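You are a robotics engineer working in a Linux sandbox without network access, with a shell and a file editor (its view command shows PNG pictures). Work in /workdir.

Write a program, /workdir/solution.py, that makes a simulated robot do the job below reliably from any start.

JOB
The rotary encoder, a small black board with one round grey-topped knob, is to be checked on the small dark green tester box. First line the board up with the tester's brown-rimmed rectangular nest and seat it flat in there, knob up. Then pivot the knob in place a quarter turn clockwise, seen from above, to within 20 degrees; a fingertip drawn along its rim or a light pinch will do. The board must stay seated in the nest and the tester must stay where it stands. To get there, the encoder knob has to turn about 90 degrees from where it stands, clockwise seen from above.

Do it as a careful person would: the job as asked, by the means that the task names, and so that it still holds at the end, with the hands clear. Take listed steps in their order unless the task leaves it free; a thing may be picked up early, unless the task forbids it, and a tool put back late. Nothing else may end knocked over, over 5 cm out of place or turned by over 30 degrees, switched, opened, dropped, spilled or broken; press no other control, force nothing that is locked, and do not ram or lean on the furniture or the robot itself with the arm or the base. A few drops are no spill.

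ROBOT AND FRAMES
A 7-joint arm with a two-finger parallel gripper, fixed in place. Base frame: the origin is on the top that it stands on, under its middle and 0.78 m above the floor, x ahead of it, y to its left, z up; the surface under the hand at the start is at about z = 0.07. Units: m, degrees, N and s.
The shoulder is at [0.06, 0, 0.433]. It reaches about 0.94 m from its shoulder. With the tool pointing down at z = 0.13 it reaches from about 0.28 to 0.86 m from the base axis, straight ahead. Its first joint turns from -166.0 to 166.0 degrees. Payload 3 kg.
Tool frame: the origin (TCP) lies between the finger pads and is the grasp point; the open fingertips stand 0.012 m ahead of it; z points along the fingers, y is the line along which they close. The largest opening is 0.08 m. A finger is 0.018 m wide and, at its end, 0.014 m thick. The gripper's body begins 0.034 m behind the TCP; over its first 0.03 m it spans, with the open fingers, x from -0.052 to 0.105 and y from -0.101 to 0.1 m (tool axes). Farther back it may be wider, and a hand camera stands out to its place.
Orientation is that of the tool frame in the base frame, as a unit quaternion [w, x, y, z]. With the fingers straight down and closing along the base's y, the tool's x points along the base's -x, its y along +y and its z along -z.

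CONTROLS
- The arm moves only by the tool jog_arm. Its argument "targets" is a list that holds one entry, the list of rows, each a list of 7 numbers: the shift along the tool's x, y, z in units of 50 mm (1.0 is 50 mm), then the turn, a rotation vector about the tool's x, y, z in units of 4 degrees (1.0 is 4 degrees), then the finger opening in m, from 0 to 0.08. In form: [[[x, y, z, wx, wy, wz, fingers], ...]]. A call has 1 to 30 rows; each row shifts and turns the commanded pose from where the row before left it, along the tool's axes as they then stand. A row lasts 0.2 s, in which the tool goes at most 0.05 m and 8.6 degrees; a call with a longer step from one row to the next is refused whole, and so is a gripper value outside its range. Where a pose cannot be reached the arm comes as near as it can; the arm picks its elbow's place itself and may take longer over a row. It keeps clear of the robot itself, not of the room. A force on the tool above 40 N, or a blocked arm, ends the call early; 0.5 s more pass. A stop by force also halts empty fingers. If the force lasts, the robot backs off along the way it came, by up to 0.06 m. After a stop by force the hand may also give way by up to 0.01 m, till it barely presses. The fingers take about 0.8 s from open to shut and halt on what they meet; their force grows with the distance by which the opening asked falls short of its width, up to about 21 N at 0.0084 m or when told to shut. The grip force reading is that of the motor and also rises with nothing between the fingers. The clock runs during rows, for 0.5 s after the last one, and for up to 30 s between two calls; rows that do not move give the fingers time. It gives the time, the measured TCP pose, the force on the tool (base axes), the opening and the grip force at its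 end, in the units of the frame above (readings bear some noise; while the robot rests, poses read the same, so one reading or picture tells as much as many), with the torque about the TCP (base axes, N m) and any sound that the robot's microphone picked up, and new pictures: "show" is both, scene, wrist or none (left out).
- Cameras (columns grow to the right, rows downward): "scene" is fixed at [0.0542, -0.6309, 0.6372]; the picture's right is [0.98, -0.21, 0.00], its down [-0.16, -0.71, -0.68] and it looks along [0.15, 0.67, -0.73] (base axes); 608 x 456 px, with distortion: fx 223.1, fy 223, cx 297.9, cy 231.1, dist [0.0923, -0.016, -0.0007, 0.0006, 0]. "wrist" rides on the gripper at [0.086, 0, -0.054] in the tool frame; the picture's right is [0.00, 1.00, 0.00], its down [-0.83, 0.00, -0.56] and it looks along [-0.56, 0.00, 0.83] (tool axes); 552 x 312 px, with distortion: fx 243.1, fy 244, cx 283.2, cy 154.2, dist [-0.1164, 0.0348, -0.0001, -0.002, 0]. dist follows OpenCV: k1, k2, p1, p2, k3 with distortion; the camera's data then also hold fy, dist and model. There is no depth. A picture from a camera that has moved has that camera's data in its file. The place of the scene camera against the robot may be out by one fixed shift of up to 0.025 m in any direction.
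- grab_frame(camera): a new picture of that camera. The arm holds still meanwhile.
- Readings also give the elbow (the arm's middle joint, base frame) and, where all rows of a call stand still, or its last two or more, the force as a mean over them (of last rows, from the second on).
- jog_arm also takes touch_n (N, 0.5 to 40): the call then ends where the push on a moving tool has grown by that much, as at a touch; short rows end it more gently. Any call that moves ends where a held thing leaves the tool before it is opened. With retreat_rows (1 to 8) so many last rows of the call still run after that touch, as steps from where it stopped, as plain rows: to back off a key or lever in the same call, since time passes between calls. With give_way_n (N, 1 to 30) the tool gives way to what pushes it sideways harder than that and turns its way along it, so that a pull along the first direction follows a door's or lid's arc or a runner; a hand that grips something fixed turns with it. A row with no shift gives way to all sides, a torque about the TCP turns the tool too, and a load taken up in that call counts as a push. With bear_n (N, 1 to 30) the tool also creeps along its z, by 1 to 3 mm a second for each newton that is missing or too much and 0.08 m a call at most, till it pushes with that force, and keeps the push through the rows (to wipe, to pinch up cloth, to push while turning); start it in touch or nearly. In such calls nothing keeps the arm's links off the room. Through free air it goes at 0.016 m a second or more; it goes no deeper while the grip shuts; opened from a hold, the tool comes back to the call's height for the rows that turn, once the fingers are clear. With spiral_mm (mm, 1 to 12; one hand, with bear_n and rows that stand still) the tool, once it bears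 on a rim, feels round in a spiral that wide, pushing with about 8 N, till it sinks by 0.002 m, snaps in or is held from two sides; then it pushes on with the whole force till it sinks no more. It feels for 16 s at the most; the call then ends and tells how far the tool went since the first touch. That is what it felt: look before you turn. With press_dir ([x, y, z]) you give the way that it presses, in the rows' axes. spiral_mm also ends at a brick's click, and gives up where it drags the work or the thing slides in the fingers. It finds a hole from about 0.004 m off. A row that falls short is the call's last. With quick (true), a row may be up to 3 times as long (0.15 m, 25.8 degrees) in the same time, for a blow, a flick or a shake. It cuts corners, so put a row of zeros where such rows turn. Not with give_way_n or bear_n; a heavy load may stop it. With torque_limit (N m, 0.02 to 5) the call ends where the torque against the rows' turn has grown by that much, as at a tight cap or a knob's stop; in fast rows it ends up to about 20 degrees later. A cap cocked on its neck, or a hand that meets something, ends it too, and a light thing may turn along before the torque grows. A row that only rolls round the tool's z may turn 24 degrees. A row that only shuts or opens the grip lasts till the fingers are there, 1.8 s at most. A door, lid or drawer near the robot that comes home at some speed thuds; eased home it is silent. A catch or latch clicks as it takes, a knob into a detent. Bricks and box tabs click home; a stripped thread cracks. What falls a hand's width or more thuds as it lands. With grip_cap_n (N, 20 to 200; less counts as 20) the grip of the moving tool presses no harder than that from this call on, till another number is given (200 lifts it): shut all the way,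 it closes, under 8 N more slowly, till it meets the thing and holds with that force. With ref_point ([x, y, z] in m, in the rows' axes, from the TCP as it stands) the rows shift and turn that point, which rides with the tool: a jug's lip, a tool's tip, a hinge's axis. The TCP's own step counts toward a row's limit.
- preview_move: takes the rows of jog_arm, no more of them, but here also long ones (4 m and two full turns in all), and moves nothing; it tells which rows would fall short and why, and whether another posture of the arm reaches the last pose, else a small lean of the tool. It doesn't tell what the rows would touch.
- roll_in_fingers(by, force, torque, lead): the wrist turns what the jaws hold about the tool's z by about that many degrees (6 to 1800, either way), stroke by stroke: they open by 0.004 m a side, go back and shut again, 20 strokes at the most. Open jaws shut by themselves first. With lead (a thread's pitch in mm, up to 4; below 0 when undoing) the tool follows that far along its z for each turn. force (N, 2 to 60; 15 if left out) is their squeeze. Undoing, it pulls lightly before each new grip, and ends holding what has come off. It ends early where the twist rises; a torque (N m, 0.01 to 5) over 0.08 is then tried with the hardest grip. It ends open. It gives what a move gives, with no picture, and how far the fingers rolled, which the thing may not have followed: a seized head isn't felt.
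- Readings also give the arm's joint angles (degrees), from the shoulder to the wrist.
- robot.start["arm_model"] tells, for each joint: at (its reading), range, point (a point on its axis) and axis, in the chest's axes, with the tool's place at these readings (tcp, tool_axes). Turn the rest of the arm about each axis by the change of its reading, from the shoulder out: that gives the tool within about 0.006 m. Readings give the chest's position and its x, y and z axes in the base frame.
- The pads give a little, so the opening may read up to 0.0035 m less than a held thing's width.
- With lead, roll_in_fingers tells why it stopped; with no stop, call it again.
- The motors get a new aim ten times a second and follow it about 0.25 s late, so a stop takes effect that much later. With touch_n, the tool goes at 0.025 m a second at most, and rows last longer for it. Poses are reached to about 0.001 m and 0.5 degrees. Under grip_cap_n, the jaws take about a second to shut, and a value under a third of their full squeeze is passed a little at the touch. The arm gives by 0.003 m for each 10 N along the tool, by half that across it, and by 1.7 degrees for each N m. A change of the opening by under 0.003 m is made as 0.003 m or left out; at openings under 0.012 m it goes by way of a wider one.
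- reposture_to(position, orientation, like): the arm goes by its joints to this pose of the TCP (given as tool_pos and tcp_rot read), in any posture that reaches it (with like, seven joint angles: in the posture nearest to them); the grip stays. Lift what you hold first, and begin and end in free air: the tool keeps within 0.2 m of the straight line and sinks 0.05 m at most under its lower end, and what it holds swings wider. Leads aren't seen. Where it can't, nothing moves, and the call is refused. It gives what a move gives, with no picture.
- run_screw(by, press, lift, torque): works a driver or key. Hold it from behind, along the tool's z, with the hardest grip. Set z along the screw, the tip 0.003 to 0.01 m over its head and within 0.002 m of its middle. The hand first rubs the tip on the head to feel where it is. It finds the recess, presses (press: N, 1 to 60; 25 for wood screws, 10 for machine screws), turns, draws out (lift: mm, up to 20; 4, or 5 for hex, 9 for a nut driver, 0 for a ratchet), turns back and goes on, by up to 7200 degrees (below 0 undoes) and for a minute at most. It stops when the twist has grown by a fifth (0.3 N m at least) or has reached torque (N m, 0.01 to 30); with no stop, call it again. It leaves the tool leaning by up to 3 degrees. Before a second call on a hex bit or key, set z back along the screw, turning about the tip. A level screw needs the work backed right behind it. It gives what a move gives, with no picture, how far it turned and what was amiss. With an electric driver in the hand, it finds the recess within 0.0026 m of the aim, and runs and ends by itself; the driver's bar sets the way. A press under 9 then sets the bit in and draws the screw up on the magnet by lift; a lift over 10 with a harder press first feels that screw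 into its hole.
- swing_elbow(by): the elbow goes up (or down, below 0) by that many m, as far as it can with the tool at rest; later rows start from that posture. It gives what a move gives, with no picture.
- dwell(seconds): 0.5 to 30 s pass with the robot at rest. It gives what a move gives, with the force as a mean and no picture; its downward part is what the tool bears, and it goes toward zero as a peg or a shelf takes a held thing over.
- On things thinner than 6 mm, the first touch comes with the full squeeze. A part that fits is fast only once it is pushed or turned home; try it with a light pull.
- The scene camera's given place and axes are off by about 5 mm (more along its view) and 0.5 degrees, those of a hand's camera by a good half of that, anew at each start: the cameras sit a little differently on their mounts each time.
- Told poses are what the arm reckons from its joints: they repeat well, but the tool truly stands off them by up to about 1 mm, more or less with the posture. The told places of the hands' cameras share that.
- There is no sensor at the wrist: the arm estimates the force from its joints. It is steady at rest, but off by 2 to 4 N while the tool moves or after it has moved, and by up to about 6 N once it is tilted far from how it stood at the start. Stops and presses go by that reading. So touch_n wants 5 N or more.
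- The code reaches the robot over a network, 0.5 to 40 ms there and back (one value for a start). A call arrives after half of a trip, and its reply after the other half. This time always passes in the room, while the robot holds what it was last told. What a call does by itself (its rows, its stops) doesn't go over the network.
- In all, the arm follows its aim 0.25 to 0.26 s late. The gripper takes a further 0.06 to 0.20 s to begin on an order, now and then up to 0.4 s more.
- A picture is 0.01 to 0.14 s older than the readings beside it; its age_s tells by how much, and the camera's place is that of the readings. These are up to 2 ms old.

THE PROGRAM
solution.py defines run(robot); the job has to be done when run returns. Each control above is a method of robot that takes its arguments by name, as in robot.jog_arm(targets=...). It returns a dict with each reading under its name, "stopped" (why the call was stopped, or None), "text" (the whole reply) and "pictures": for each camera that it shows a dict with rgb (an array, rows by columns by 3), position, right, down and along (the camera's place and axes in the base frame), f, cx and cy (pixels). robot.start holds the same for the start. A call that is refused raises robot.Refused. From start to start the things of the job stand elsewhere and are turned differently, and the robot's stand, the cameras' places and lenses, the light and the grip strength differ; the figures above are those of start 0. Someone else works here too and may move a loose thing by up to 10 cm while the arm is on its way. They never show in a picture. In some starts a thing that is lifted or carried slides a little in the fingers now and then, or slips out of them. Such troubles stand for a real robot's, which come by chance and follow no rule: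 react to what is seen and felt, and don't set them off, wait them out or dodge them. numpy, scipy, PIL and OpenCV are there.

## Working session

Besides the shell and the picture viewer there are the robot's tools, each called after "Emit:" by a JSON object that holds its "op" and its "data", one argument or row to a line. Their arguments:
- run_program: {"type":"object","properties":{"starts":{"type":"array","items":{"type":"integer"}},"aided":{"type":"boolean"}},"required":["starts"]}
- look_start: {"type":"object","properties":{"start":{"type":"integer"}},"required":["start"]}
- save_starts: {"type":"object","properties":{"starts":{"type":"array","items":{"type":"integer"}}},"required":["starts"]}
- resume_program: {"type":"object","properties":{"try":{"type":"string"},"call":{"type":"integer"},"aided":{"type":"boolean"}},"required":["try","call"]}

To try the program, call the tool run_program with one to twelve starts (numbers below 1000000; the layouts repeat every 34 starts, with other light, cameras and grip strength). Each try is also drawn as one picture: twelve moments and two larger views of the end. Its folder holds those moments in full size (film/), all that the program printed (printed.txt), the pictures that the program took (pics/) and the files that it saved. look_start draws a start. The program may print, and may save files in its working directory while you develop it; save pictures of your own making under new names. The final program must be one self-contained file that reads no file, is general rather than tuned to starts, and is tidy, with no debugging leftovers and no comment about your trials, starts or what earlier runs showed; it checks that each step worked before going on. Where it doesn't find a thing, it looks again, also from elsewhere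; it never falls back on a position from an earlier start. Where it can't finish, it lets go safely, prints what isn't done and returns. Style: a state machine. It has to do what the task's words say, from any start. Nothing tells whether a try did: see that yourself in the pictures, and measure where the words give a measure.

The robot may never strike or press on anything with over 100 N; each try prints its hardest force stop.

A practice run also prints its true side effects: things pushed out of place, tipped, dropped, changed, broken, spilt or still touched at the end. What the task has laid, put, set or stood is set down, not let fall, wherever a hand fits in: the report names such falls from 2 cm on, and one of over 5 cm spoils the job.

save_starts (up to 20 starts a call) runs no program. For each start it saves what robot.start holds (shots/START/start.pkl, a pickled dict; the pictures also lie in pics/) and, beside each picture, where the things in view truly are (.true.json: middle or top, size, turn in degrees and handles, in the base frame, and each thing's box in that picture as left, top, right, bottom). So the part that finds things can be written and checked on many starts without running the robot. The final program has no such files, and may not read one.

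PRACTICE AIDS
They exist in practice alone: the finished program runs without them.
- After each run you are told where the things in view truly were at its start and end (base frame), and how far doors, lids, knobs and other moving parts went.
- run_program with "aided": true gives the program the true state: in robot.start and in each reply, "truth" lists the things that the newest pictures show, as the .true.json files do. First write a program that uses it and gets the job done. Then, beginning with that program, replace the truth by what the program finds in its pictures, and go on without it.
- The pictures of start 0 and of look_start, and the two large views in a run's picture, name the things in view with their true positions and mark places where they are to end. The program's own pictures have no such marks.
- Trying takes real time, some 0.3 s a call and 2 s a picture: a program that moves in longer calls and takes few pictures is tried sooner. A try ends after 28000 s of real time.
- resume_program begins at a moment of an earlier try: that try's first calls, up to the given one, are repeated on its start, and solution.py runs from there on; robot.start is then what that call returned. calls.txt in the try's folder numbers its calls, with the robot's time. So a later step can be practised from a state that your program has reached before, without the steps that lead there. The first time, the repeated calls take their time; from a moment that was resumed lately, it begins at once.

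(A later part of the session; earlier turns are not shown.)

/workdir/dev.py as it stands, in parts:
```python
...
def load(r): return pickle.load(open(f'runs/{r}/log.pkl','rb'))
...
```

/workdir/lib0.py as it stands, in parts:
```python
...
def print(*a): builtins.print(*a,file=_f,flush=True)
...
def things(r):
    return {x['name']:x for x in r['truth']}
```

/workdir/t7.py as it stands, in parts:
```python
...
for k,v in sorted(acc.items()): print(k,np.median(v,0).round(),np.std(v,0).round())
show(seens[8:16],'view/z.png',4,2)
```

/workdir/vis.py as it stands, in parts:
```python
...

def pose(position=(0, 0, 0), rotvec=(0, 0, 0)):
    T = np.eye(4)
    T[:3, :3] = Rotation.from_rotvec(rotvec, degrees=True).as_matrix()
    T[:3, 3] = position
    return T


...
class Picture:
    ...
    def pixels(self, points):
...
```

```bash
cd /workdir && mkdir -p src && cat > src/a_vision.py <<'E'
"""Seat a rotary encoder in its tester and turn the knob a quarter turn clockwise.

Things are found by drawing small 3-D models of them into the camera pictures
and moving the models until they agree. Lengths are in mm and angles in
degrees; a pose is a 4 x 4 matrix in the base frame unless said otherwise.
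"""
import math

import cv2
import numpy as np
from numpy.linalg import inv, norm
from scipy.optimize import least_squares
from scipy.spatial.transform import Rotation

# The encoder's frame: on the knob's axis where the board stands, y toward the pins.
KNOB_TOP = 30.3
KNOB_WIDTH = 14.0
BOARD_MIDDLE = (0.0, 3.2, 0.0)
COUNT_ANGLE = 18.0
WANTED_COUNT = 5

# The tester's frame: the middle of the nest's floor, x toward the switch.
NEST_HEIGHT = 20.0
NEST_PLAY = np.array([1.0, 1.3])
TESTER_MIDDLE = (22.0, 0.0, 0.0)
DISPLAY_BEARING = 33.0

BENCH_HEIGHT = 70.0
BENCH_COLOUR = np.array([170, 130, 80], np.float32)


# ---------------------------------------------------------------- geometry

def pose(position=(0, 0, 0), turn=(0, 0, 0)):
    T = np.eye(4)
    T[:3, :3] = Rotation.from_rotvec(turn, degrees=True).as_matrix()
    T[:3, 3] = position
    return T


def twist(T):
    """The shift and the rotation vector of a pose, as six numbers."""
    return np.r_[T[:3, 3], Rotation.from_matrix(T[:3, :3]).as_rotvec(degrees=True)]


def apply(T, points):
    return np.asarray(points, float) @ T[:3, :3].T + T[:3, 3]


def wrap(angle):
    return (angle + 180) % 360 - 180


def bearing(vector):
    return math.degrees(math.atan2(vector[1], vector[0]))


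def heading(T):
    """How far a pose is turned about the vertical, its lean apart."""
    return math.degrees(math.atan2(T[1, 0] - T[0, 1], T[0, 0] + T[1, 1]))


def tilt(T):
    return math.degrees(math.acos(np.clip(T[2, 2], -1, 1)))


def level(position, yaw):
    return pose(position, (0, 0, yaw))


def agree(a, b, shift, turn):
    change = twist(inv(a) @ b)
    return norm(change[:3]) < shift and norm(change[3:]) < turn


# ------------------------------------------------------------------ models

def circle(x, y, radius, corners=24):
    angles = np.arange(corners) * 2 * math.pi / corners
    return np.c_[x + radius * np.cos(angles), y + radius * np.sin(angles)]


def box(x0, x1, y0, y1):
    return np.array([[x1, y0], [x1, y1], [x0, y1], [x0, y0]], float)


def rounded_box(x0, x1, y0, y1, radius):
    arc = circle(0, 0, radius, 8)
    centres = box(x0 + radius, x1 - radius, y0 + radius, y1 - radius)
    return np.array([centre + arc[(2 * i + k - 2) % 8]
                     for i, centre in enumerate(centres) for k in range(3)])


class Model:
    """Flat convex faces, each in a paint. Paints that begin with ~ only hide things."""

    def __init__(self, palette):
        self.palette = palette
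        self.faces, self.paints = [], []

    def flat(self, outline, z, paint):
        self.faces.append(np.c_[outline, np.full(len(outline), z)])
        self.paints.append((paint, 0))

    def wall(self, low, z0, high, z1, paint, shades=4):
        for i in range(len(low)):
            j = (i + 1) % len(low)
            self.faces.append(np.array([[*low[i], z0], [*low[j], z0], [*high[j], z1], [*high[i], z1]]))
            self.paints.append((paint, 1 + round(bearing(low[j] - low[i]) / 360 * shades + 0.01) % shades))

    def prism(self, outline, z0, z1, side, top=None, shades=4):
        self.wall(outline, z0, outline, z1, side, shades)
        self.flat(outline, z1, top or side)
        self.flat(outline[::-1], z0, top or side)

    def finish(self):
        names = sorted(set(self.paints))
        self.vague = np.array([paint.startswith('~') for paint, _ in names])
        self.colours = np.array([self.palette[paint] for paint, _ in names], np.float32)
        self.labels = [names.index(paint) for paint in self.paints]
        self.ends = np.cumsum([0] + [len(face) for face in self.faces])
        self.points = np.vstack(self.faces)
        normals = np.array([np.cross(face, np.roll(face, -1, 0)).sum(0) for face in self.faces])
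        self.normals = normals / norm(normals, axis=1, keepdims=True)
        return self


def tester_model():
    m = Model({'rim': (161, 115, 56), 'rim wall': (85, 51, 10), 'nest wall': (49, 26, 4),
               'floor': (9, 16, 3), 'panel': (12, 21, 6), 'bevel': (65, 72, 46),
               'case': (42, 45, 16), 'contact': (230, 184, 81), '~display': (30, 75, 30),
               '~text': (70, 75, 55), '~switch': (45, 38, 36), '~screw': (110, 95, 60)})
    case = rounded_box(-17.3, 61.0, -28.3, 28.3, 3.0)
    top = rounded_box(-16.1, 59.8, -27.1, 27.1, 1.8)
    inner, outer = box(-10.57, 10.57, -18.1, 18.1), box(-13.54, 13.54, -21.08, 21.08)
    m.wall(case, -16.5, case, -0.95, 'case')
    m.wall(case, -0.95, top, -0.25, 'bevel')
    m.flat(top, -0.25, 'bevel')
    m.flat(box(-15.4, 58.1, -25.6, 25.6), -0.05, 'panel')
    m.flat(inner, 0, 'floor')
    m.wall(outer, -0.1, outer, 5.78, 'rim wall')
    m.wall(inner[::-1], 0, inner[::-1], 5.78, 'nest wall')
    m.wall(outer, 5.78, inner, 5.78, 'rim')
    for i in range(-2, 3):
        m.flat(circle(2.54 * i - 2.15, 10.1, 0.95, 8), 0.2, 'contact')
        if abs(i) == 2:
            for x in (-18.3, 61.0):
                m.prism(box(x, x + 1, 7.5 * i - 2.5, 7.5 * i + 2.5), -12, -7, '~screw', shades=1)
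    m.flat(box(16, 56, 11, 24), 0, '~display')
    m.flat(box(16, 53, 4, 11), 0, '~text')
    m.flat(box(16, 38.5, -15.5, -5.5), 0, '~text')
    m.prism(box(40, 57, -24, 4), 0, 3, '~switch', shades=1)
    m.prism(box(43, 55, -21, 1), 3, 7, '~switch', shades=1)
    return m.finish()


def encoder_model():
    m = Model({'board': (8, 8, 10), 'edge': (80, 58, 14), 'under': (20, 20, 24),
               'line': (113, 100, 73), 'print': (52, 50, 44), 'ring': (160, 150, 129),
               'hole': (37, 23, 8), 'base': (19, 64, 31), 'can': (68, 48, 14),
               'lid': (125, 104, 72), 'bush': (69, 59, 41), 'knob': (23, 11, 2),
               'chamfer': (172, 148, 110), 'cap': (110, 100, 80), 'header': (18, 13, 4),
               'pin': (225, 212, 188), 'leg': (197, 177, 126)})
    board = box(-9.6, 9.56, -13.7, 15.74)
    m.wall(board, 1.74, board, 3.38, 'edge')
    m.flat(board, 3.38, 'board')
    m.flat(board[::-1], 1.74, 'under')
    m.flat(box(-9.6, -8.6, -13.7, 15.74), 3.43, 'line')
    m.flat(box(-7.8, 3.8, 8.3, 11.3), 3.43, 'print')
    for y in (-6.48, 8.37):
        m.flat(circle(7.22, y, 2.43, 12), 3.43, 'ring')
        m.flat(circle(7.22, y, 0.85, 8), 3.48, 'hole')
    m.prism(box(-6.32, 6.32, -6, 6), 3.38, 6.43, 'base')
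    m.prism(box(-6, 6, -5.85, 5.85), 6.43, 8.9, 'can', 'lid')
    m.wall(circle(0, 0, 4, 12), 8.9, circle(0, 0, 4, 12), 14.4, 'bush', 1)
    foot, shoulder, cap = circle(0, 0, 6.87), circle(0, 0, 7.26), circle(0, 0, 6.72)
    m.flat(foot[::-1], 14.4, 'knob')
    m.wall(foot, 14.4, shoulder, 29.25, 'knob', 1)
    m.wall(shoulder, 29.25, cap, KNOB_TOP, 'chamfer', 6)
    m.flat(cap, KNOB_TOP, 'cap')
    m.prism(box(-8.4, 4.3, 12.5, 15.2), 3.38, 5.8, 'header', shades=1)
    for i in range(-2, 3):
        x = 2.54 * i - 2.05
        m.prism(box(x - 0.38, x + 0.38, 13.5, 20.2), 6.05, 6.8, 'pin', shades=1)
    for x in (-2.46, 0, 2.46):
        m.prism(box(x - 0.8, x + 0.8, -8.8, -6), 3.38, 4.9, 'leg', shades=1)
    return m.finish()


def fingers_model(opening):
    """What the fingers hide, in the tool's frame."""
    m = Model({'~pad': (45, 36, 24), '~finger': (160, 150, 125)})
    for side in (1, -1):
        def section(near, far):
            return box(-9, 9, *sorted(side * (opening / 2 + y) for y in (near, far)))
        m.prism(section(-0.7, 10), -8.5, 10.5, '~pad', shades=1)
        m.prism(section(10, 16), -8.5, 10.5, '~finger', shades=1)
        m.wall(section(20, 38), -27, section(6, 17), -7, '~finger', 1)
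    return m.finish()


TESTER, ENCODER = tester_model(), encoder_model()


# ---------------------------------------------------------------- pictures

def blur(image, sigma):
    return cv2.GaussianBlur(image, (0, 0), sigma, borderType=cv2.BORDER_REPLICATE)


def grow(mask, radius):
    kernel = cv2.getStructuringElement(cv2.MORPH_ELLIPSE, (2 * radius + 1, 2 * radius + 1))
    return cv2.dilate(mask.astype(np.uint8), kernel) > 0


def fill_in(rgb, known, sigma):
    """Smooth colours that carry on from the known pixels into the others."""
    known = known.astype(np.float32)[..., None]
    total, weight = np.float32(128e-6), np.float32(1e-6)
    for scale, share in ((1, 1.0), (3, 0.02)):
        total = total + share * blur(rgb * known, sigma * scale)
        weight = weight + share * blur(known, sigma * scale)[..., None]
    return total / weight


class Picture:
    """A picture with its camera; `hidden` lists the posed models that stand in the view."""

    def __init__(self, data, correction=np.eye(4), hidden=()):
        self.rgb = np.ascontiguousarray(data['rgb'][..., :3], np.float32)
        self.focal = np.array([data['f'], data.get('fy', data['f'])])
        self.centre = np.array([data['cx'], data['cy']])
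        self.distortion = np.array(data.get('dist', np.zeros(5)), float)
        axes = Rotation.from_matrix(np.c_[data['right'], data['down'], data['along']])
        self.told = pose(np.array(data['position']) * 1000, axes.as_rotvec(degrees=True))
        self.T = self.told @ correction
        self.hidden = list(hidden)

    def sample(self, points):
        """The colours at a grid of points, and which of them lie in the picture."""
        q = apply(inv(self.T), points)
        x, y = (np.clip(q[..., i] / np.maximum(q[..., 2], 1e-6), -3, 3) for i in (0, 1))
        r = x * x + y * y
        k1, k2, p1, p2, k3 = self.distortion
        gain = 1 + r * (k1 + r * (k2 + r * k3))
        u = (x * gain + 2 * p1 * x * y + p2 * (r + 2 * x * x)) * self.focal[0] + self.centre[0]
        v = (y * gain + p1 * (r + 2 * y * y) + 2 * p2 * x * y) * self.focal[1] + self.centre[1]
        height, width = self.rgb.shape[:2]
        valid = (r < 3) & (u > 1) & (u < width - 2) & (v > 1) & (v < height - 2)
        rgb = cv2.remap(self.rgb, u.astype(np.float32), v.astype(np.float32), cv2.INTER_CUBIC,
                        borderMode=cv2.BORDER_REPLICATE)
        return rgb, valid

    def shows(self, points):
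        return self.sample(np.asarray(points, float)[None])[1].mean()


class Patch:
    """The part of a picture round some points, as a pinhole camera aimed at them sees it."""

    SUB = 4

    def __init__(self, picture, points, margin):
        eye = picture.T[:3, 3]
        along = (points.min(0) + points.max(0)) / 2 - eye
        self.distance = norm(along)
        along /= self.distance
        down = np.cross(along, picture.T[:3, 0])
        down /= norm(down)
        self.T = np.eye(4)
        self.T[:3] = np.c_[np.cross(down, along), down, along, eye]
        self.f = picture.focal[0]
        self.scale = self.f / self.distance
        q = apply(inv(self.T), points)
        uv = q[:, :2] / q[:, 2:] * self.f
        border = margin * self.scale + 5
        self.low = np.floor(uv.min(0) - border)
        self.w, self.h = (np.ceil(uv.max(0) + border) - self.low + 1).astype(int)
        x, y = np.meshgrid(*self.rays(1))
        self.rgb, self.valid = picture.sample(apply(self.T, np.stack([x, y, np.ones_like(x)], -1)))

    def rays(self, sub):
        return [(((np.arange(n * sub) + 0.5) / sub - 0.5 + low) / self.f).astype(np.float32)
                for n, low in zip((self.w, self.h), self.low)]

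    def draw(self, bodies, sub=SUB):
        """Each subpixel's paint (0 for none) and inverse depth."""
        xs, ys = self.rays(sub)
        label = np.zeros((len(ys), len(xs)), np.uint8)
        near = np.zeros(label.shape, np.float32)
        first = 1
        for model, T in bodies:
            T = inv(self.T) @ T
            q, starts = apply(T, model.points), model.ends[:-1]
            uv = (q[:, :2] / np.maximum(q[:, 2:], 10.0) * self.f - self.low + 0.5) * sub - 0.5
            normals = model.normals @ T[:3, :3].T
            offsets = (normals * q[starts]).sum(1)
            lows = np.maximum(np.minimum.reduceat(uv, starts), 0).astype(int)
            highs = np.minimum(np.maximum.reduceat(uv, starts) + 2, label.shape[::-1]).astype(int)
            for i in np.flatnonzero((offsets < -1.0) & (highs > lows).all(1)):
                (x0, y0), (x1, y1) = lows[i], highs[i]
                mask = np.zeros((y1 - y0, x1 - x0), np.uint8)
                corners = np.rint((uv[starts[i]:model.ends[i + 1]] - lows[i]) * 16).astype(np.int32)
                cv2.fillConvexPoly(mask, corners, 1, cv2.LINE_8, 4)
                a, b, c = (normals[i] / offsets[i]).astype(np.float32)
                plane = a * xs[x0:x1] + (b * ys[y0:y1, None] + c)
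                front = mask.view(bool) & (plane > near[y0:y1, x0:x1])
                np.copyto(near[y0:y1, x0:x1], plane, where=front)
                label[y0:y1, x0:x1][front] = first + model.labels[i]
            first += len(model.colours)
        return label, near

    def shrink(self, image):
        return cv2.resize(image.astype(np.float32), (self.w, self.h), interpolation=cv2.INTER_AREA)

    def slid(self, T, pixels):
        """The pose moved on the level so that its image shifts by so many pixels."""
        q = apply(inv(self.T), T[:3, 3])
        ray = self.T[:3, :3] @ np.r_[q[:2] / q[2] + np.array(pixels) / self.f, 1]
        moved = T.copy()
        moved[:3, 3] = self.T[:3, 3] + ray * (T[2, 3] - self.T[2, 3]) / ray[2]
        return moved


# ------------------------------------------------------- fitting the models

class Comparison:
    """Posed models against a patch, each paint in the colour that suits the picture best."""

    COLOUR_HOLD, OUTLIER, PIXEL_ERROR = 1.0, 15.0, 60.0

    def __init__(self, patch, bodies, sigma):
        self.patch, self.sigma = patch, sigma
        self.label, self.near = patch.draw(bodies)
        usual = np.vstack([model.colours for model, _ in bodies])
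        self.vague = np.concatenate([[False]] + [model.vague for model, _ in bodies])
        self.owner = np.repeat(np.arange(-1, len(bodies)), [1] + [len(m.colours) for m, _ in bodies])
        cover = self.coverage()
        clear = patch.valid & ~grow(cover[..., 0] < 0.99, round(1 + 1.3 * sigma))
        self.ground = fill_in(patch.rgb, clear, 1 + sigma)
        self.cover = cover = blur(cover, sigma)
        unsure = cover[..., self.vague].sum(-1)
        painted = 1 - cover[..., 0] - unsure > 0.3
        self.used = used = patch.valid & grow(painted, round(1 + 2 * sigma)) & (unsure < 0.1)
        self.basis = basis = cover[used][:, 1:]
        target = patch.rgb[used] - cover[used][:, :1] * self.ground[used]
        self.usual = usual * np.clip((target.sum(0) + 1) / ((basis @ usual).sum(0) + 1), 0.4, 2.5)
        self.weight = np.ones(len(basis), np.float32)
        for _ in range(3):
            colours = self.mix(target - basis @ self.usual) + self.usual
            self.residual = target - basis @ colours
            self.weight = 1 / (1 + (self.residual ** 2).mean(1) / self.OUTLIER ** 2)
        self.colours = np.vstack([np.zeros((1, 3), np.float32), colours])

    def coverage(self):
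        """The share of each pixel that each paint covers."""
        h, w, sub, count = self.patch.h, self.patch.w, Patch.SUB, len(self.vague)
        cell = (np.arange(h * sub) // sub * w)[:, None] + np.arange(w * sub) // sub
        cover = np.bincount((cell * count + self.label).ravel(), minlength=h * w * count)
        return cover.reshape(h, w, count).astype(np.float32) / sub ** 2

    def mix(self, values):
        """The change of the paints' colours that explains most of these pixel values."""
        weighted = self.basis.T * self.weight
        normal = weighted @ self.basis + self.COLOUR_HOLD * np.eye(len(weighted), dtype=np.float32)
        return np.linalg.solve(normal, weighted @ values)

    def slopes(self, frames):
        """How the drawn pixels change as the first bodies move along and about these frames."""
        patch, sub = self.patch, Patch.SUB
        xs, ys = patch.rays(sub)
        h, w = self.label.shape
        out = np.zeros((patch.h * patch.w, len(frames), 6, 3), np.float32)
        for axis, (dy, dx) in enumerate(((0, 1), (1, 0))):
            y, x = np.nonzero(self.label[:h - dy, :w - dx] != self.label[dy:, dx:])
            a, b = self.label[y, x], self.label[y + dy, x + dx]
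            cell = y // sub * patch.w + x // sub
            ground = self.ground.reshape(-1, 3)[cell]
            step = (np.where(a[:, None] == 0, ground, self.colours[a])
                    - np.where(b[:, None] == 0, ground, self.colours[b]))
            owner = self.owner[np.where(self.near[y, x] > self.near[y + dy, x + dx], a, b)]
            near = np.maximum(self.near[y, x], self.near[y + dy, x + dx])
            ray = np.c_[xs[x], ys[y], np.ones(len(x))]
            pull = np.zeros((len(x), 3))
            pull[:, axis], pull[:, 2] = 1, -ray[:, axis]
            pull *= (patch.f * near / sub)[:, None]
            for k, frame in enumerate(frames):
                own = (owner == k) & ~self.vague[a] & ~self.vague[b]
                F = inv(frame) @ patch.T
                along = pull[own] @ F[:3, :3].T
                lever = apply(F, ray[own] / near[own, None])
                motion = np.c_[along, np.radians(np.cross(lever, along))]
                np.add.at(out[:, k], cell[own], (motion[:, :, None] * step[own, None]).astype(np.float32))
        return blur(out.reshape(patch.h, patch.w, -1), self.sigma)[self.used]

    def equations(self, frames):
        """The normal equations for the bodies' motion, with the colours left free."""
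        slopes = self.slopes(frames)
        slopes = slopes - self.basis @ self.mix(slopes)
        count = 6 * len(frames)
        J = slopes.reshape(-1, count, 3).transpose(0, 2, 1).reshape(-1, count).astype(float)
        weighted = J.T * np.repeat(self.weight, 3) / self.PIXEL_ERROR ** 2
        return weighted @ J, weighted @ self.residual.ravel()

    def likeness(self, index):
        """How well one body in its usual colours matches the picture: 1 at best."""
        own = self.cover[..., self.owner == index].sum(-1) > 0.3
        own = (grow(own, 1) & self.used)[self.used]
        if own.sum() < 40:
            return 0.0
        drawn = self.basis @ self.usual + self.cover[self.used][:, :1] * self.ground[self.used]
        a, b = (np.sqrt(np.maximum(c[own], 0) + 5) for c in (drawn, self.patch.rgb[self.used]))
        a, b = a - a.mean(0), b - b.mean(0)
        return float((a * b).sum() / (norm(a) * norm(b) + 1e-6))


class Body:
    """A model that is believed at a pose, give or take `spread` along and about a frame's axes."""

    def __init__(self, model, T, spread, frame=None):
        self.model, self.belief = model, T
        self.frame = T if frame is None else frame
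        self.spread = np.array(spread, float)
        self.shift = np.eye(4)
        self.likeness = 0.0

    @property
    def T(self):
        return self.frame @ self.shift @ inv(self.frame) @ self.belief


def fit(picture, bodies, others=(), sigmas=(3.0, 1.6, 0.8)):
    """Move the bodies till they agree with the picture, from coarse to fine."""
    points = np.vstack([apply(body.T, body.model.points) for body in bodies])
    if picture.shows(points) < 0.4:
        return
    patch = Patch(picture, points, 3 + 2 * sigmas[0])
    stiffness = np.concatenate([body.spread ** -2 for body in bodies])
    for sigma in sigmas:
        for _ in range(8):
            drawn = [(body.model, body.T) for body in bodies] + list(others) + picture.hidden
            seen = Comparison(patch, drawn, sigma)
            if not seen.used.any():
                return
            H, g = seen.equations([body.frame @ body.shift for body in bodies])
            strain = np.concatenate([twist(body.shift) for body in bodies])
            steps = np.linalg.solve(H + np.diag(stiffness), g - stiffness * strain).reshape(-1, 6)
            for body, step in zip(bodies, steps):
                body.shift = body.shift @ pose(step[:3], step[3:])
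            if (np.abs(steps) < sigma * np.repeat([0.04, 0.12], 3)).all():
                break
    for index, body in enumerate(bodies):
        body.likeness = seen.likeness(index)


# ---------------------------------------------------------- finding things

def dark_spots(picture, centre, reach, height, radius, count):
    """Places on the level where a dark thing of about that radius lies on a lighter ground."""
    step = radius / 5
    x, y = np.meshgrid(*(np.arange(c - reach, c + reach, step) for c in centre[:2]))
    rgb, valid = picture.sample(np.stack([x, y, np.full_like(x, height)], -1))
    light = rgb[..., :2].mean(-1)
    soft = blur(light, 1.5)
    around = np.sort([np.roll(soft, shift, (0, 1)) for shift in np.rint(circle(0, 0, 11, 12)).astype(int)], 0)
    contrast = (around[2] - blur(light, 2.5)) / (around[2] + 15) * valid
    peaks = np.argwhere((contrast == cv2.dilate(contrast, np.ones((9, 9)))) & (contrast > 0.12))
    peaks = sorted(map(tuple, peaks), key=lambda peak: -contrast[peak])
    return [np.array([x[peak], y[peak], height]) for peak in peaks[:count]]


def match(picture, model, poses, play):
    """Slide each pose by up to `play` over the bench; returns (misfit, pose), best first.

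    The misfit is 0 for a perfect likeness and 1 for the bare bench.
    """
    patch = Patch(picture, np.vstack([apply(T, model.points) for T in poses]), play + 4)
    slide, rim = math.ceil(play * patch.scale), max(2, round(4 * patch.scale))
    light = patch.rgb.mean(-1)
    ground = np.median(patch.rgb[light >= np.percentile(light, 35)], 0)
    image = blur(np.minimum(patch.rgb / (ground + 1), 1.4) - 1, 0.6)
    colours = np.minimum(np.vstack([BENCH_COLOUR, model.colours]) / BENCH_COLOUR, 1.4) - 1
    tint = norm(ground / ground.sum() - BENCH_COLOUR / BENCH_COLOUR.sum())
    found = []
    for T in poses:
        label, _ = patch.draw([(model, T)], 2)
        inner = np.s_[slide:-slide, slide:-slide]
        template = blur(patch.shrink(colours[label]), 0.9)[inner]
        mask = grow(patch.shrink(label > 0) > 0.3, rim)[inner].astype(np.float32)
        error = cv2.matchTemplate(image, template, cv2.TM_SQDIFF, mask=mask) / (template ** 2).sum()
        least, _, place, _ = cv2.minMaxLoc(error)
        found.append((least + 2 * max(tint - 0.08, 0), patch.slid(T, np.array(place) - slide)))
    return sorted(found, key=lambda entry: entry[0])


def sightings(picture, model, rests, centre, reach, bench, count=8):
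    """Where a thing may lie on the bench in one of its resting poses, most likely first."""
    extent = model.points.max(0) - model.points.min(0)
    middle = model.points.min(0) + extent / 2
    radius = 0.5 * math.sqrt(extent[0] * extent[1])
    found = []
    for spot in dark_spots(picture, centre, reach, bench + 12, radius, count):
        poses = []
        for rest in rests:
            centred = pose([*-apply(rest, middle)[:2], 0]) @ rest
            poses += [level([*spot[:2], bench], yaw) @ centred for yaw in range(0, 360, 15)]
        found.append(match(picture, model, poses, 0.4 * radius + 6))
    return sorted(found, key=lambda entries: entries[0][0])
E
cat > d1.py <<'E'
import sys,pickle,json,time
exec(open('src/a_vision.py').read())
np.set_printoptions(suppress=True,precision=2,linewidth=200)
for i in range(34):
    s=pickle.load(open(f'shots/{i}/start.pkl','rb')); t={x['name']:x for x in json.load(open(f'shots/{i}/pics/000_scene.true.json'))['things']}
    pic=Picture(s['pictures']['scene']); out=[]
    t0=time.time()
    for m,rest,name,key,cnt in((TESTER,pose([0,0,20]),'encoder nest','top',6),(ENCODER,pose(),'rotary encoder','centre',12)):
        F=sightings(pic,m,[rest],(0,0),900,70,cnt)
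        if name not in t: out.append('no truth '+str([(round(f[0][0],2),f[0][1][:2,3].round()) for f in F[:2]])); continue
        p=np.array(t[name][key])*1000
        d=[norm(f[0][1][:2,3]-p[:2]) for f in F]; k=int(np.argmin(d))
        oth=[f[0][0] for j,f in enumerate(F) if j!=k]
        out.append(f'rank{k} d{d[k]:3.0f} yaw{wrap(heading(F[k][0][1])-t[name]["yaw"]):5.0f} e{F[k][0][0]:.2f} next {min(oth,default=9):.2f} r{norm(p[:2]):.0f}')
    print(i,' | '.join(out),round(time.time()-t0,1))
E
python d1.py
```

```text
0 rank0 d 13 yaw   -0 e0.10 next 0.50 r579 | rank7 d362 yaw  -16 e1.69 next 1.00 r491 1.0
1 rank2 d790 yaw   75 e0.62 next 0.39 r632 | rank2 d311 yaw  -34 e0.93 next 0.66 r542 1.0
2 rank0 d 20 yaw   -0 e0.12 next 0.53 r691 | rank0 d 20 yaw    2 e0.21 next 0.72 r733 1.0
3 rank0 d 17 yaw    0 e0.08 next 0.34 r635 | rank0 d 13 yaw -178 e0.13 next 0.61 r443 1.0
4 rank0 d 20 yaw   -0 e0.10 next 0.32 r727 | rank3 d372 yaw -171 e1.03 next 0.45 r688 1.1
5 rank0 d 16 yaw   -0 e0.15 next 0.39 r612 | rank6 d775 yaw   -9 e0.95 next 0.69 r526 1.3
6 rank0 d 14 yaw   -0 e0.20 next 0.38 r694 | rank0 d 18 yaw  -65 e0.36 next 0.81 r581 2.1
7 rank0 d 11 yaw   -0 e0.13 next 0.66 r619 | rank0 d 14 yaw  -14 e0.24 next 0.64 r653 1.3
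8 rank0 d 15 yaw   -0 e0.12 next 0.46 r691 | rank0 d 14 yaw  -15 e0.39 next 1.24 r740 1.2
9 rank0 d 14 yaw   -0 e0.14 next 0.69 r644 | rank0 d 15 yaw   18 e0.44 next 0.61 r650 1.2
10 rank0 d  4 yaw   -0 e0.09 next 0.45 r749 | rank9 d269 yaw  126 e1.43 next 0.53 r637 1.3
11 rank0 d 16 yaw   -0 e0.17 next 0.34 r765 | rank3 d443 yaw  141 e1.07 next 0.66 r651 1.3
12 rank0 d541 yaw  -90 e0.26 next 0.44 r596 | rank0 d 21 yaw -166 e0.36 next 0.52 r457 1.2
13 rank0 d 22 yaw   -0 e0.14 next 0.53 r690 | rank4 d297 yaw   -8 e1.27 next 0.72 r640 1.3
14 rank0 d  7 yaw   -0 e0.16 next 0.26 r679 | rank0 d 15 yaw  -66 e0.25 next 0.79 r636 1.4
15 rank0 d433 yaw  120 e0.54 next 0.55 r603 | rank0 d 11 yaw   -3 e0.27 next 0.75 r524 1.4
16 rank0 d479 yaw   75 e0.48 next 0.50 r676 | rank6 d329 yaw  107 e1.06 next 0.64 r609 1.2
17 rank0 d 18 yaw   -0 e0.10 next 0.27 r592 | rank7 d401 yaw   40 e1.15 next 0.76 r630 1.3
18 rank0 d 21 yaw   -0 e0.14 next 0.66 r591 | rank0 d 17 yaw  -63 e0.18 next 0.56 r477 1.2
19 rank0 d  9 yaw   -0 e0.19 next 0.68 r693 | rank0 d 12 yaw  -11 e0.26 next 0.75 r514 1.4
20 rank0 d775 yaw   45 e0.52 next 0.55 r637 | rank6 d702 yaw  -52 e0.78 next 0.67 r497 1.2
21 rank0 d  7 yaw   -0 e0.15 next 0.76 r611 | rank2 d627 yaw  132 e1.00 next 0.82 r752 1.2
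22 rank0 d 16 yaw   -0 e0.24 next 0.57 r597 | rank0 d 19 yaw    0 e0.35 next 0.60 r537 1.7
23 rank0 d 20 yaw   -0 e0.15 next 0.59 r765 | rank2 d655 yaw   35 e0.85 next 0.71 r674 2.1
24 rank0 d 17 yaw   -0 e0.10 next 0.43 r603 | rank1 d327 yaw  138 e0.91 next 0.79 r542 1.6
25 rank0 d 16 yaw   -0 e0.20 next 0.57 r634 | rank0 d 14 yaw   -2 e0.27 next 0.78 r546 1.3
26 rank0 d  8 yaw   -0 e0.11 next 0.26 r566 | rank3 d395 yaw   37 e0.87 next 0.80 r647 1.3
27 rank0 d777 yaw   -0 e0.53 next 0.72 r606 | rank0 d 35 yaw   91 e0.45 next 0.83 r539 1.3
28 rank0 d 18 yaw   -0 e0.14 next 0.44 r636 | rank4 d635 yaw   94 e0.89 next 0.63 r712 1.4
29 rank4 d379 yaw  135 e0.54 next 0.36 r609 | rank0 d 14 yaw -171 e0.19 next 0.54 r488 1.4
30 rank0 d 15 yaw   -0 e0.09 next 0.25 r648 | rank4 d 91 yaw   87 e1.23 next 0.37 r473 1.2
31 rank0 d 11 yaw   -0 e0.16 next 0.32 r733 | rank2 d  7 yaw  -76 e0.43 next 0.34 r575 1.5
32 rank0 d 18 yaw   -0 e0.19 next 0.40 r690 | rank6 d635 yaw   42 e1.14 next 0.46 r723 1.3
33 rank0 d  6 yaw   -0 e0.12 next 0.49 r565 | rank1 d299 yaw -105 e1.15 next 1.10 r414 1.5
```

```bash
cd /workdir && cat > d2.py <<'E'
import sys,pickle,json,time
exec(open('src/a_vision.py').read())
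np.set_printoptions(suppress=True,precision=3,linewidth=200)
ims=[]
for i in range(34):
    s=pickle.load(open(f'shots/{i}/start.pkl','rb')); t={x['name']:x for x in json.load(open(f'shots/{i}/pics/000_scene.true.json'))['things']}
    pic=Picture(s['pictures']['scene'])
    p=np.array(t['rotary encoder']['centre'])*1000
    x,y=np.meshgrid(np.arange(-80,80,1.)+p[0],np.arange(80,-80,-1.)+p[1]); rgb,v=pic.sample(np.stack([x,y,0*x+82],-1))
    g=np.median(rgb.reshape(-1,3),0); print(i,g.round(),(g/g.sum()),round(norm(g/g.sum()-BENCH_COLOUR/BENCH_COLOUR.sum()),3),end=' | ' if i%2==0 else '\n')
    im=np.clip(rgb,0,255).astype(np.uint8)[...,::-1].copy(); cv2.putText(im,str(i),(2,15),0,0.5,(0,255,255)); ims.append(im)
ims+=[ims[0]*0]*2
cv2.imwrite('view/z.png',np.vstack([np.hstack(ims[k:k+9]) for k in range(0,36,9)]))
E
python d2.py
```

```text
0 [141. 105.  66.] [0.452 0.338 0.21 ] 0.007 | 1 [165. 128.  86.] [0.435 0.338 0.228] 0.022
2 [129. 108.  73.] [0.417 0.348 0.234] 0.039 | 3 [132. 103.  64.] [0.442 0.345 0.213] 0.006
4 [137. 113.  78.] [0.418 0.345 0.237] 0.04 | 5 [131. 104.  66.] [0.436 0.344 0.22 ] 0.015
6 [127. 106.  73.] [0.416 0.346 0.238] 0.042 | 7 [153. 126.  89.] [0.415 0.342 0.243] 0.046
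8 [144. 115.  80.] [0.425 0.339 0.236] 0.034 | 9 [154. 133.  96.] [0.402 0.347 0.251] 0.061
10 [128. 112.  86.] [0.392 0.345 0.263] 0.076 | 11 [131. 108.  81.] [0.41  0.337 0.253] 0.057
12 [135. 105.  67.] [0.439 0.344 0.218] 0.011 | 13 [151. 119.  79.] [0.431 0.342 0.226] 0.022
14 [154. 122.  82.] [0.431 0.34  0.229] 0.024 | 15 [152. 120.  80.] [0.431 0.341 0.228] 0.024
16 [160. 124.  81.] [0.438 0.339 0.222] 0.015 | 17 [164. 136. 101.] [0.409 0.339 0.252] 0.057
18 [142. 111.  73.] [0.436 0.341 0.224] 0.018 | 19 [141. 118.  84.] [0.41  0.344 0.246] 0.052
20 [172. 136.  87.] [0.436 0.344 0.22 ] 0.015 | 21 [121. 101.  77.] [0.405 0.338 0.257] 0.063
22 [136. 113.  82.] [0.41  0.342 0.248] 0.052 | 23 [148. 122.  84.] [0.418 0.345 0.238] 0.04
24 [144. 115.  79.] [0.425 0.341 0.234] 0.032 | 25 [139. 113.  82.] [0.417 0.338 0.245] 0.046
26 [159. 126.  89.] [0.425 0.338 0.237] 0.035 | 27 [118. 103.  76.] [0.396 0.346 0.258] 0.069
28 [172. 138.  91.] [0.429 0.344 0.227] 0.024 | 29 [157. 121.  79.] [0.441 0.339 0.22 ] 0.012
30 [122.  96.  60.] [0.44  0.344 0.216] 0.01 | 31 [148. 118.  76.] [0.433 0.345 0.222] 0.018
32 [146. 116.  79.] [0.428 0.339 0.233] 0.03 | 33 [124.  97.  61.] [0.439 0.343 0.217] 0.011
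```

View /workdir/view/z.png

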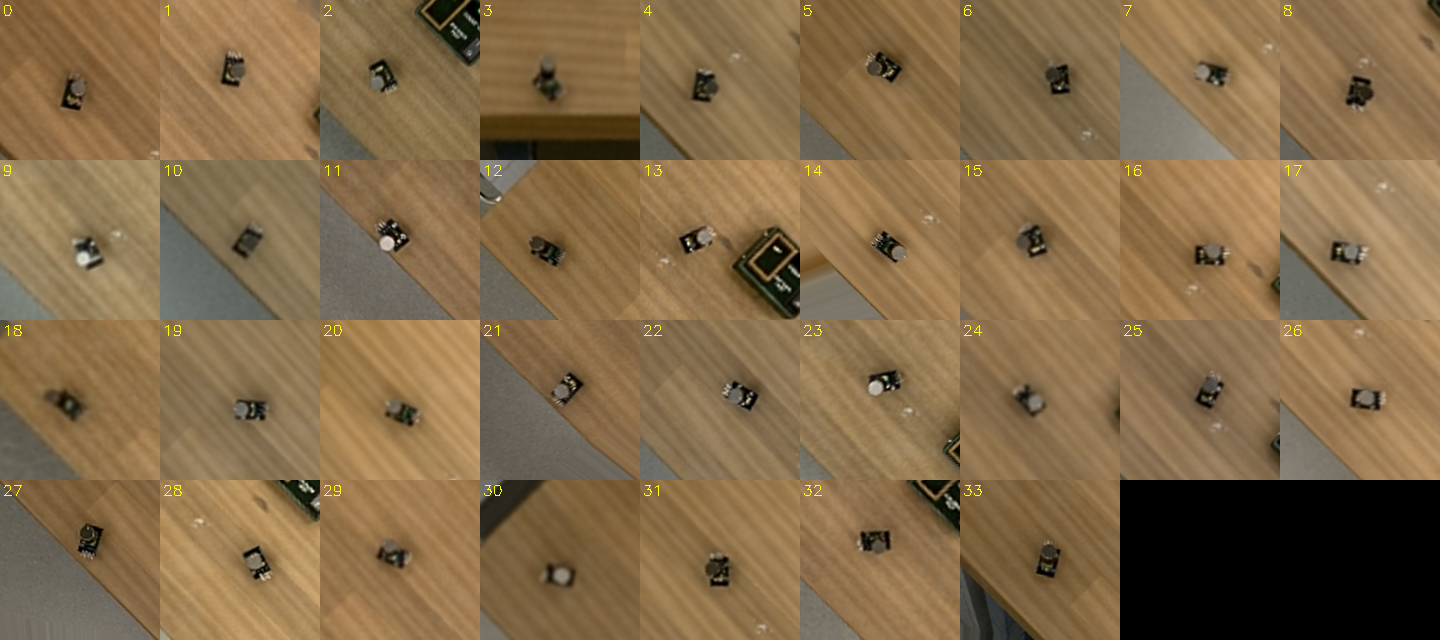

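```bash
cd /workdir && python - <<'E'
s=open('src/a_vision.py').read()
a=s.index('def dark_spots'); b=s.index('def match')
s=s[:a]+'''def tint(rgb):
    """How far colours are from the bench's, their brightness apart."""
    return norm(rgb / (rgb.sum(-1, keepdims=True) + 1) - BENCH_COLOUR / BENCH_COLOUR.sum(), axis=-1)


def dark_spots(picture, centre, reach, height, radius, count):
    """Places on the level where a dark thing of about that radius lies on the bare bench."""
    x, y = np.meshgrid(*(np.arange(c - reach, c + reach, radius / 4) for c in centre[:2]))
    rgb, valid = picture.sample(np.stack([x, y, np.full_like(x, height)], -1))
    soft = blur(rgb, 1.2)
    shifts = np.rint(circle(0, 0, 9, 12)).astype(int)
    light, colour = (np.sort([np.roll(image, shift, (0, 1)) for shift in shifts], 0)
                     for image in (soft.mean(-1), tint(soft)))
    contrast = (light[3] - blur(rgb.mean(-1), 2.2)) / (light[3] + 30)
    score = contrast * (light[2] / (light[9] + 1)) ** 2 / (1 + (colour[5] / 0.09) ** 4)
    score *= valid & (np.hypot(x, y) > 200) & (np.hypot(x, y) < 900)
    peaks = np.argwhere((score == cv2.dilate(score, np.ones((9, 9)))) & (score > 0.02))
    peaks = sorted(map(tuple, peaks), key=lambda peak: -score[peak])
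    return [np.array([x[peak], y[peak], height]) for peak in peaks[:count]]


'''+s[b:]
s=s.replace("    tint = norm(ground / ground.sum() - BENCH_COLOUR / BENCH_COLOUR.sum())\n","").replace("least + 2 * max(tint - 0.08, 0)","least + 4 * max(tint(ground) - 0.08, 0)")
open('src/a_vision.py','w').write(s)
s=open('d1.py').read()
s=s.replace("out.append(f'rank{k}","sp=dark_spots(pic,(0,0),900,82,(34 if m is TESTER else 12.7),40); kk=np.argmin([norm(q[:2]-p[:2]) for q in sp])\n        out.append(f'spot{kk} rank{k}")
open('d1.py','w').write(s)
E
python d1.py
```

```text
0 spot0 rank0 d 11 yaw   -0 e0.11 next 0.32 r579 | spot3 rank0 d 16 yaw   44 e0.42 next 0.56 r491 1.2
1 spot0 rank0 d 13 yaw   -0 e0.11 next 0.29 r632 | spot0 rank0 d 10 yaw   -4 e0.28 next 0.58 r542 1.2
2 spot0 rank0 d 19 yaw   -0 e0.12 next 0.14 r691 | spot0 rank0 d 19 yaw    2 e0.20 next 0.44 r733 1.2
3 spot0 rank0 d 16 yaw    0 e0.07 next 0.34 r635 | spot0 rank0 d 13 yaw  167 e0.13 next 0.43 r443 1.1
4 spot0 rank0 d 20 yaw   -0 e0.09 next 0.31 r727 | spot0 rank0 d 17 yaw  174 e0.28 next 0.44 r688 1.3
5 spot0 rank0 d 16 yaw   -0 e0.15 next 0.32 r612 | spot0 rank0 d 13 yaw    6 e0.27 next 0.51 r526 1.5
6 spot0 rank0 d 15 yaw   -0 e0.20 next 0.44 r694 | spot0 rank0 d 20 yaw  -80 e0.37 next 0.39 r581 1.3
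7 spot0 rank0 d 11 yaw   -0 e0.13 next 0.36 r619 | spot0 rank0 d 15 yaw  -14 e0.25 next 0.57 r653 1.3
8 spot0 rank0 d 14 yaw   -0 e0.10 next 0.31 r691 | spot0 rank0 d 12 yaw  -15 e0.38 next 0.69 r740 1.3
9 spot0 rank0 d 12 yaw   -0 e0.13 next 0.39 r644 | spot0 rank0 d 14 yaw   18 e0.44 next 0.51 r650 1.2
10 spot0 rank0 d  3 yaw   -0 e0.09 next 0.32 r749 | spot0 rank0 d  8 yaw  171 e0.38 next 0.63 r637 1.2
11 spot0 rank0 d 15 yaw   -0 e0.16 next 0.34 r765 | spot4 rank0 d  8 yaw    6 e0.49 next 0.57 r651 1.3
12 spot0 rank0 d 23 yaw   -0 e0.13 next 0.30 r596 | spot0 rank0 d 20 yaw -121 e0.38 next 0.57 r457 1.4
13 spot0 rank0 d 25 yaw   -0 e0.14 next 0.30 r690 | spot0 rank0 d 23 yaw    7 e0.23 next 0.50 r640 1.3
14 spot0 rank0 d  7 yaw   -0 e0.16 next 0.31 r679 | spot0 rank0 d 14 yaw  -66 e0.25 next 0.44 r636 1.4
15 spot0 rank1 d 14 yaw   -0 e0.14 next 0.13 r603 | spot0 rank0 d 12 yaw   12 e0.27 next 0.44 r524 1.4
16 spot0 rank0 d 19 yaw   -0 e0.13 next 0.28 r676 | spot1 rank0 d 17 yaw    2 e0.26 next 0.39 r609 1.3
17 spot0 rank0 d 16 yaw   -0 e0.10 next 0.29 r592 | spot7 rank0 d 17 yaw   -5 e0.24 next 0.46 r630 1.2
18 spot0 rank0 d 21 yaw   -0 e0.14 next 0.40 r591 | spot0 rank0 d 17 yaw  -63 e0.17 next 0.33 r477 1.3
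19 spot0 rank0 d 11 yaw   -0 e0.19 next 0.20 r693 | spot0 rank0 d 12 yaw  -11 e0.26 next 0.42 r514 1.4
20 spot0 rank0 d 11 yaw   -0 e0.22 next 0.46 r637 | spot0 rank0 d  9 yaw    8 e0.31 next 0.34 r497 1.4
21 spot0 rank0 d  5 yaw   -0 e0.15 next 0.38 r611 | spot1 rank0 d 20 yaw  102 e0.34 next 0.49 r752 1.2
22 spot0 rank0 d 16 yaw   -0 e0.24 next 0.32 r597 | spot0 rank0 d 19 yaw    0 e0.36 next 0.50 r537 1.3
23 spot0 rank0 d 19 yaw   -0 e0.15 next 0.17 r765 | spot0 rank0 d 20 yaw  -25 e0.43 next 0.46 r674 1.3
24 spot0 rank0 d 14 yaw   -0 e0.09 next 0.28 r603 | spot0 rank0 d 11 yaw  -12 e0.29 next 0.66 r542 1.3
25 spot0 rank0 d 16 yaw   -0 e0.20 next 0.42 r634 | spot0 rank0 d 14 yaw   -2 e0.28 next 0.48 r546 1.2
26 spot0 rank0 d  6 yaw   -0 e0.12 next 0.25 r566 | spot0 rank0 d  6 yaw   -8 e0.26 next 0.45 r647 1.3
27 spot0 rank0 d 19 yaw   -0 e0.11 next 0.27 r606 | spot0 rank0 d 35 yaw   91 e0.44 next 0.52 r539 1.4
28 spot0 rank0 d 18 yaw   -0 e0.13 next 0.32 r636 | spot0 rank0 d 17 yaw  -11 e0.48 next 0.56 r712 1.5
29 spot0 rank0 d 14 yaw   -0 e0.11 next 0.32 r609 | spot0 rank0 d 13 yaw -171 e0.20 next 0.51 r488 1.4
30 spot0 rank0 d 16 yaw   -0 e0.08 next 0.30 r648 | spot14 rank8 d 87 yaw  147 e1.14 next 0.61 r473 1.3
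31 spot0 rank0 d 10 yaw   -0 e0.15 next 0.38 r733 | spot0 rank0 d  6 yaw  -76 e0.42 next 0.44 r575 1.5
32 spot0 rank0 d 18 yaw   -0 e0.19 next 0.35 r690 | spot0 rank0 d 16 yaw   12 e0.29 next 0.54 r723 1.4
33 spot0 rank0 d  8 yaw   -0 e0.12 next 0.23 r565 | spot0 rank0 d  9 yaw    0 e0.31 next 0.50 r414 1.6
```

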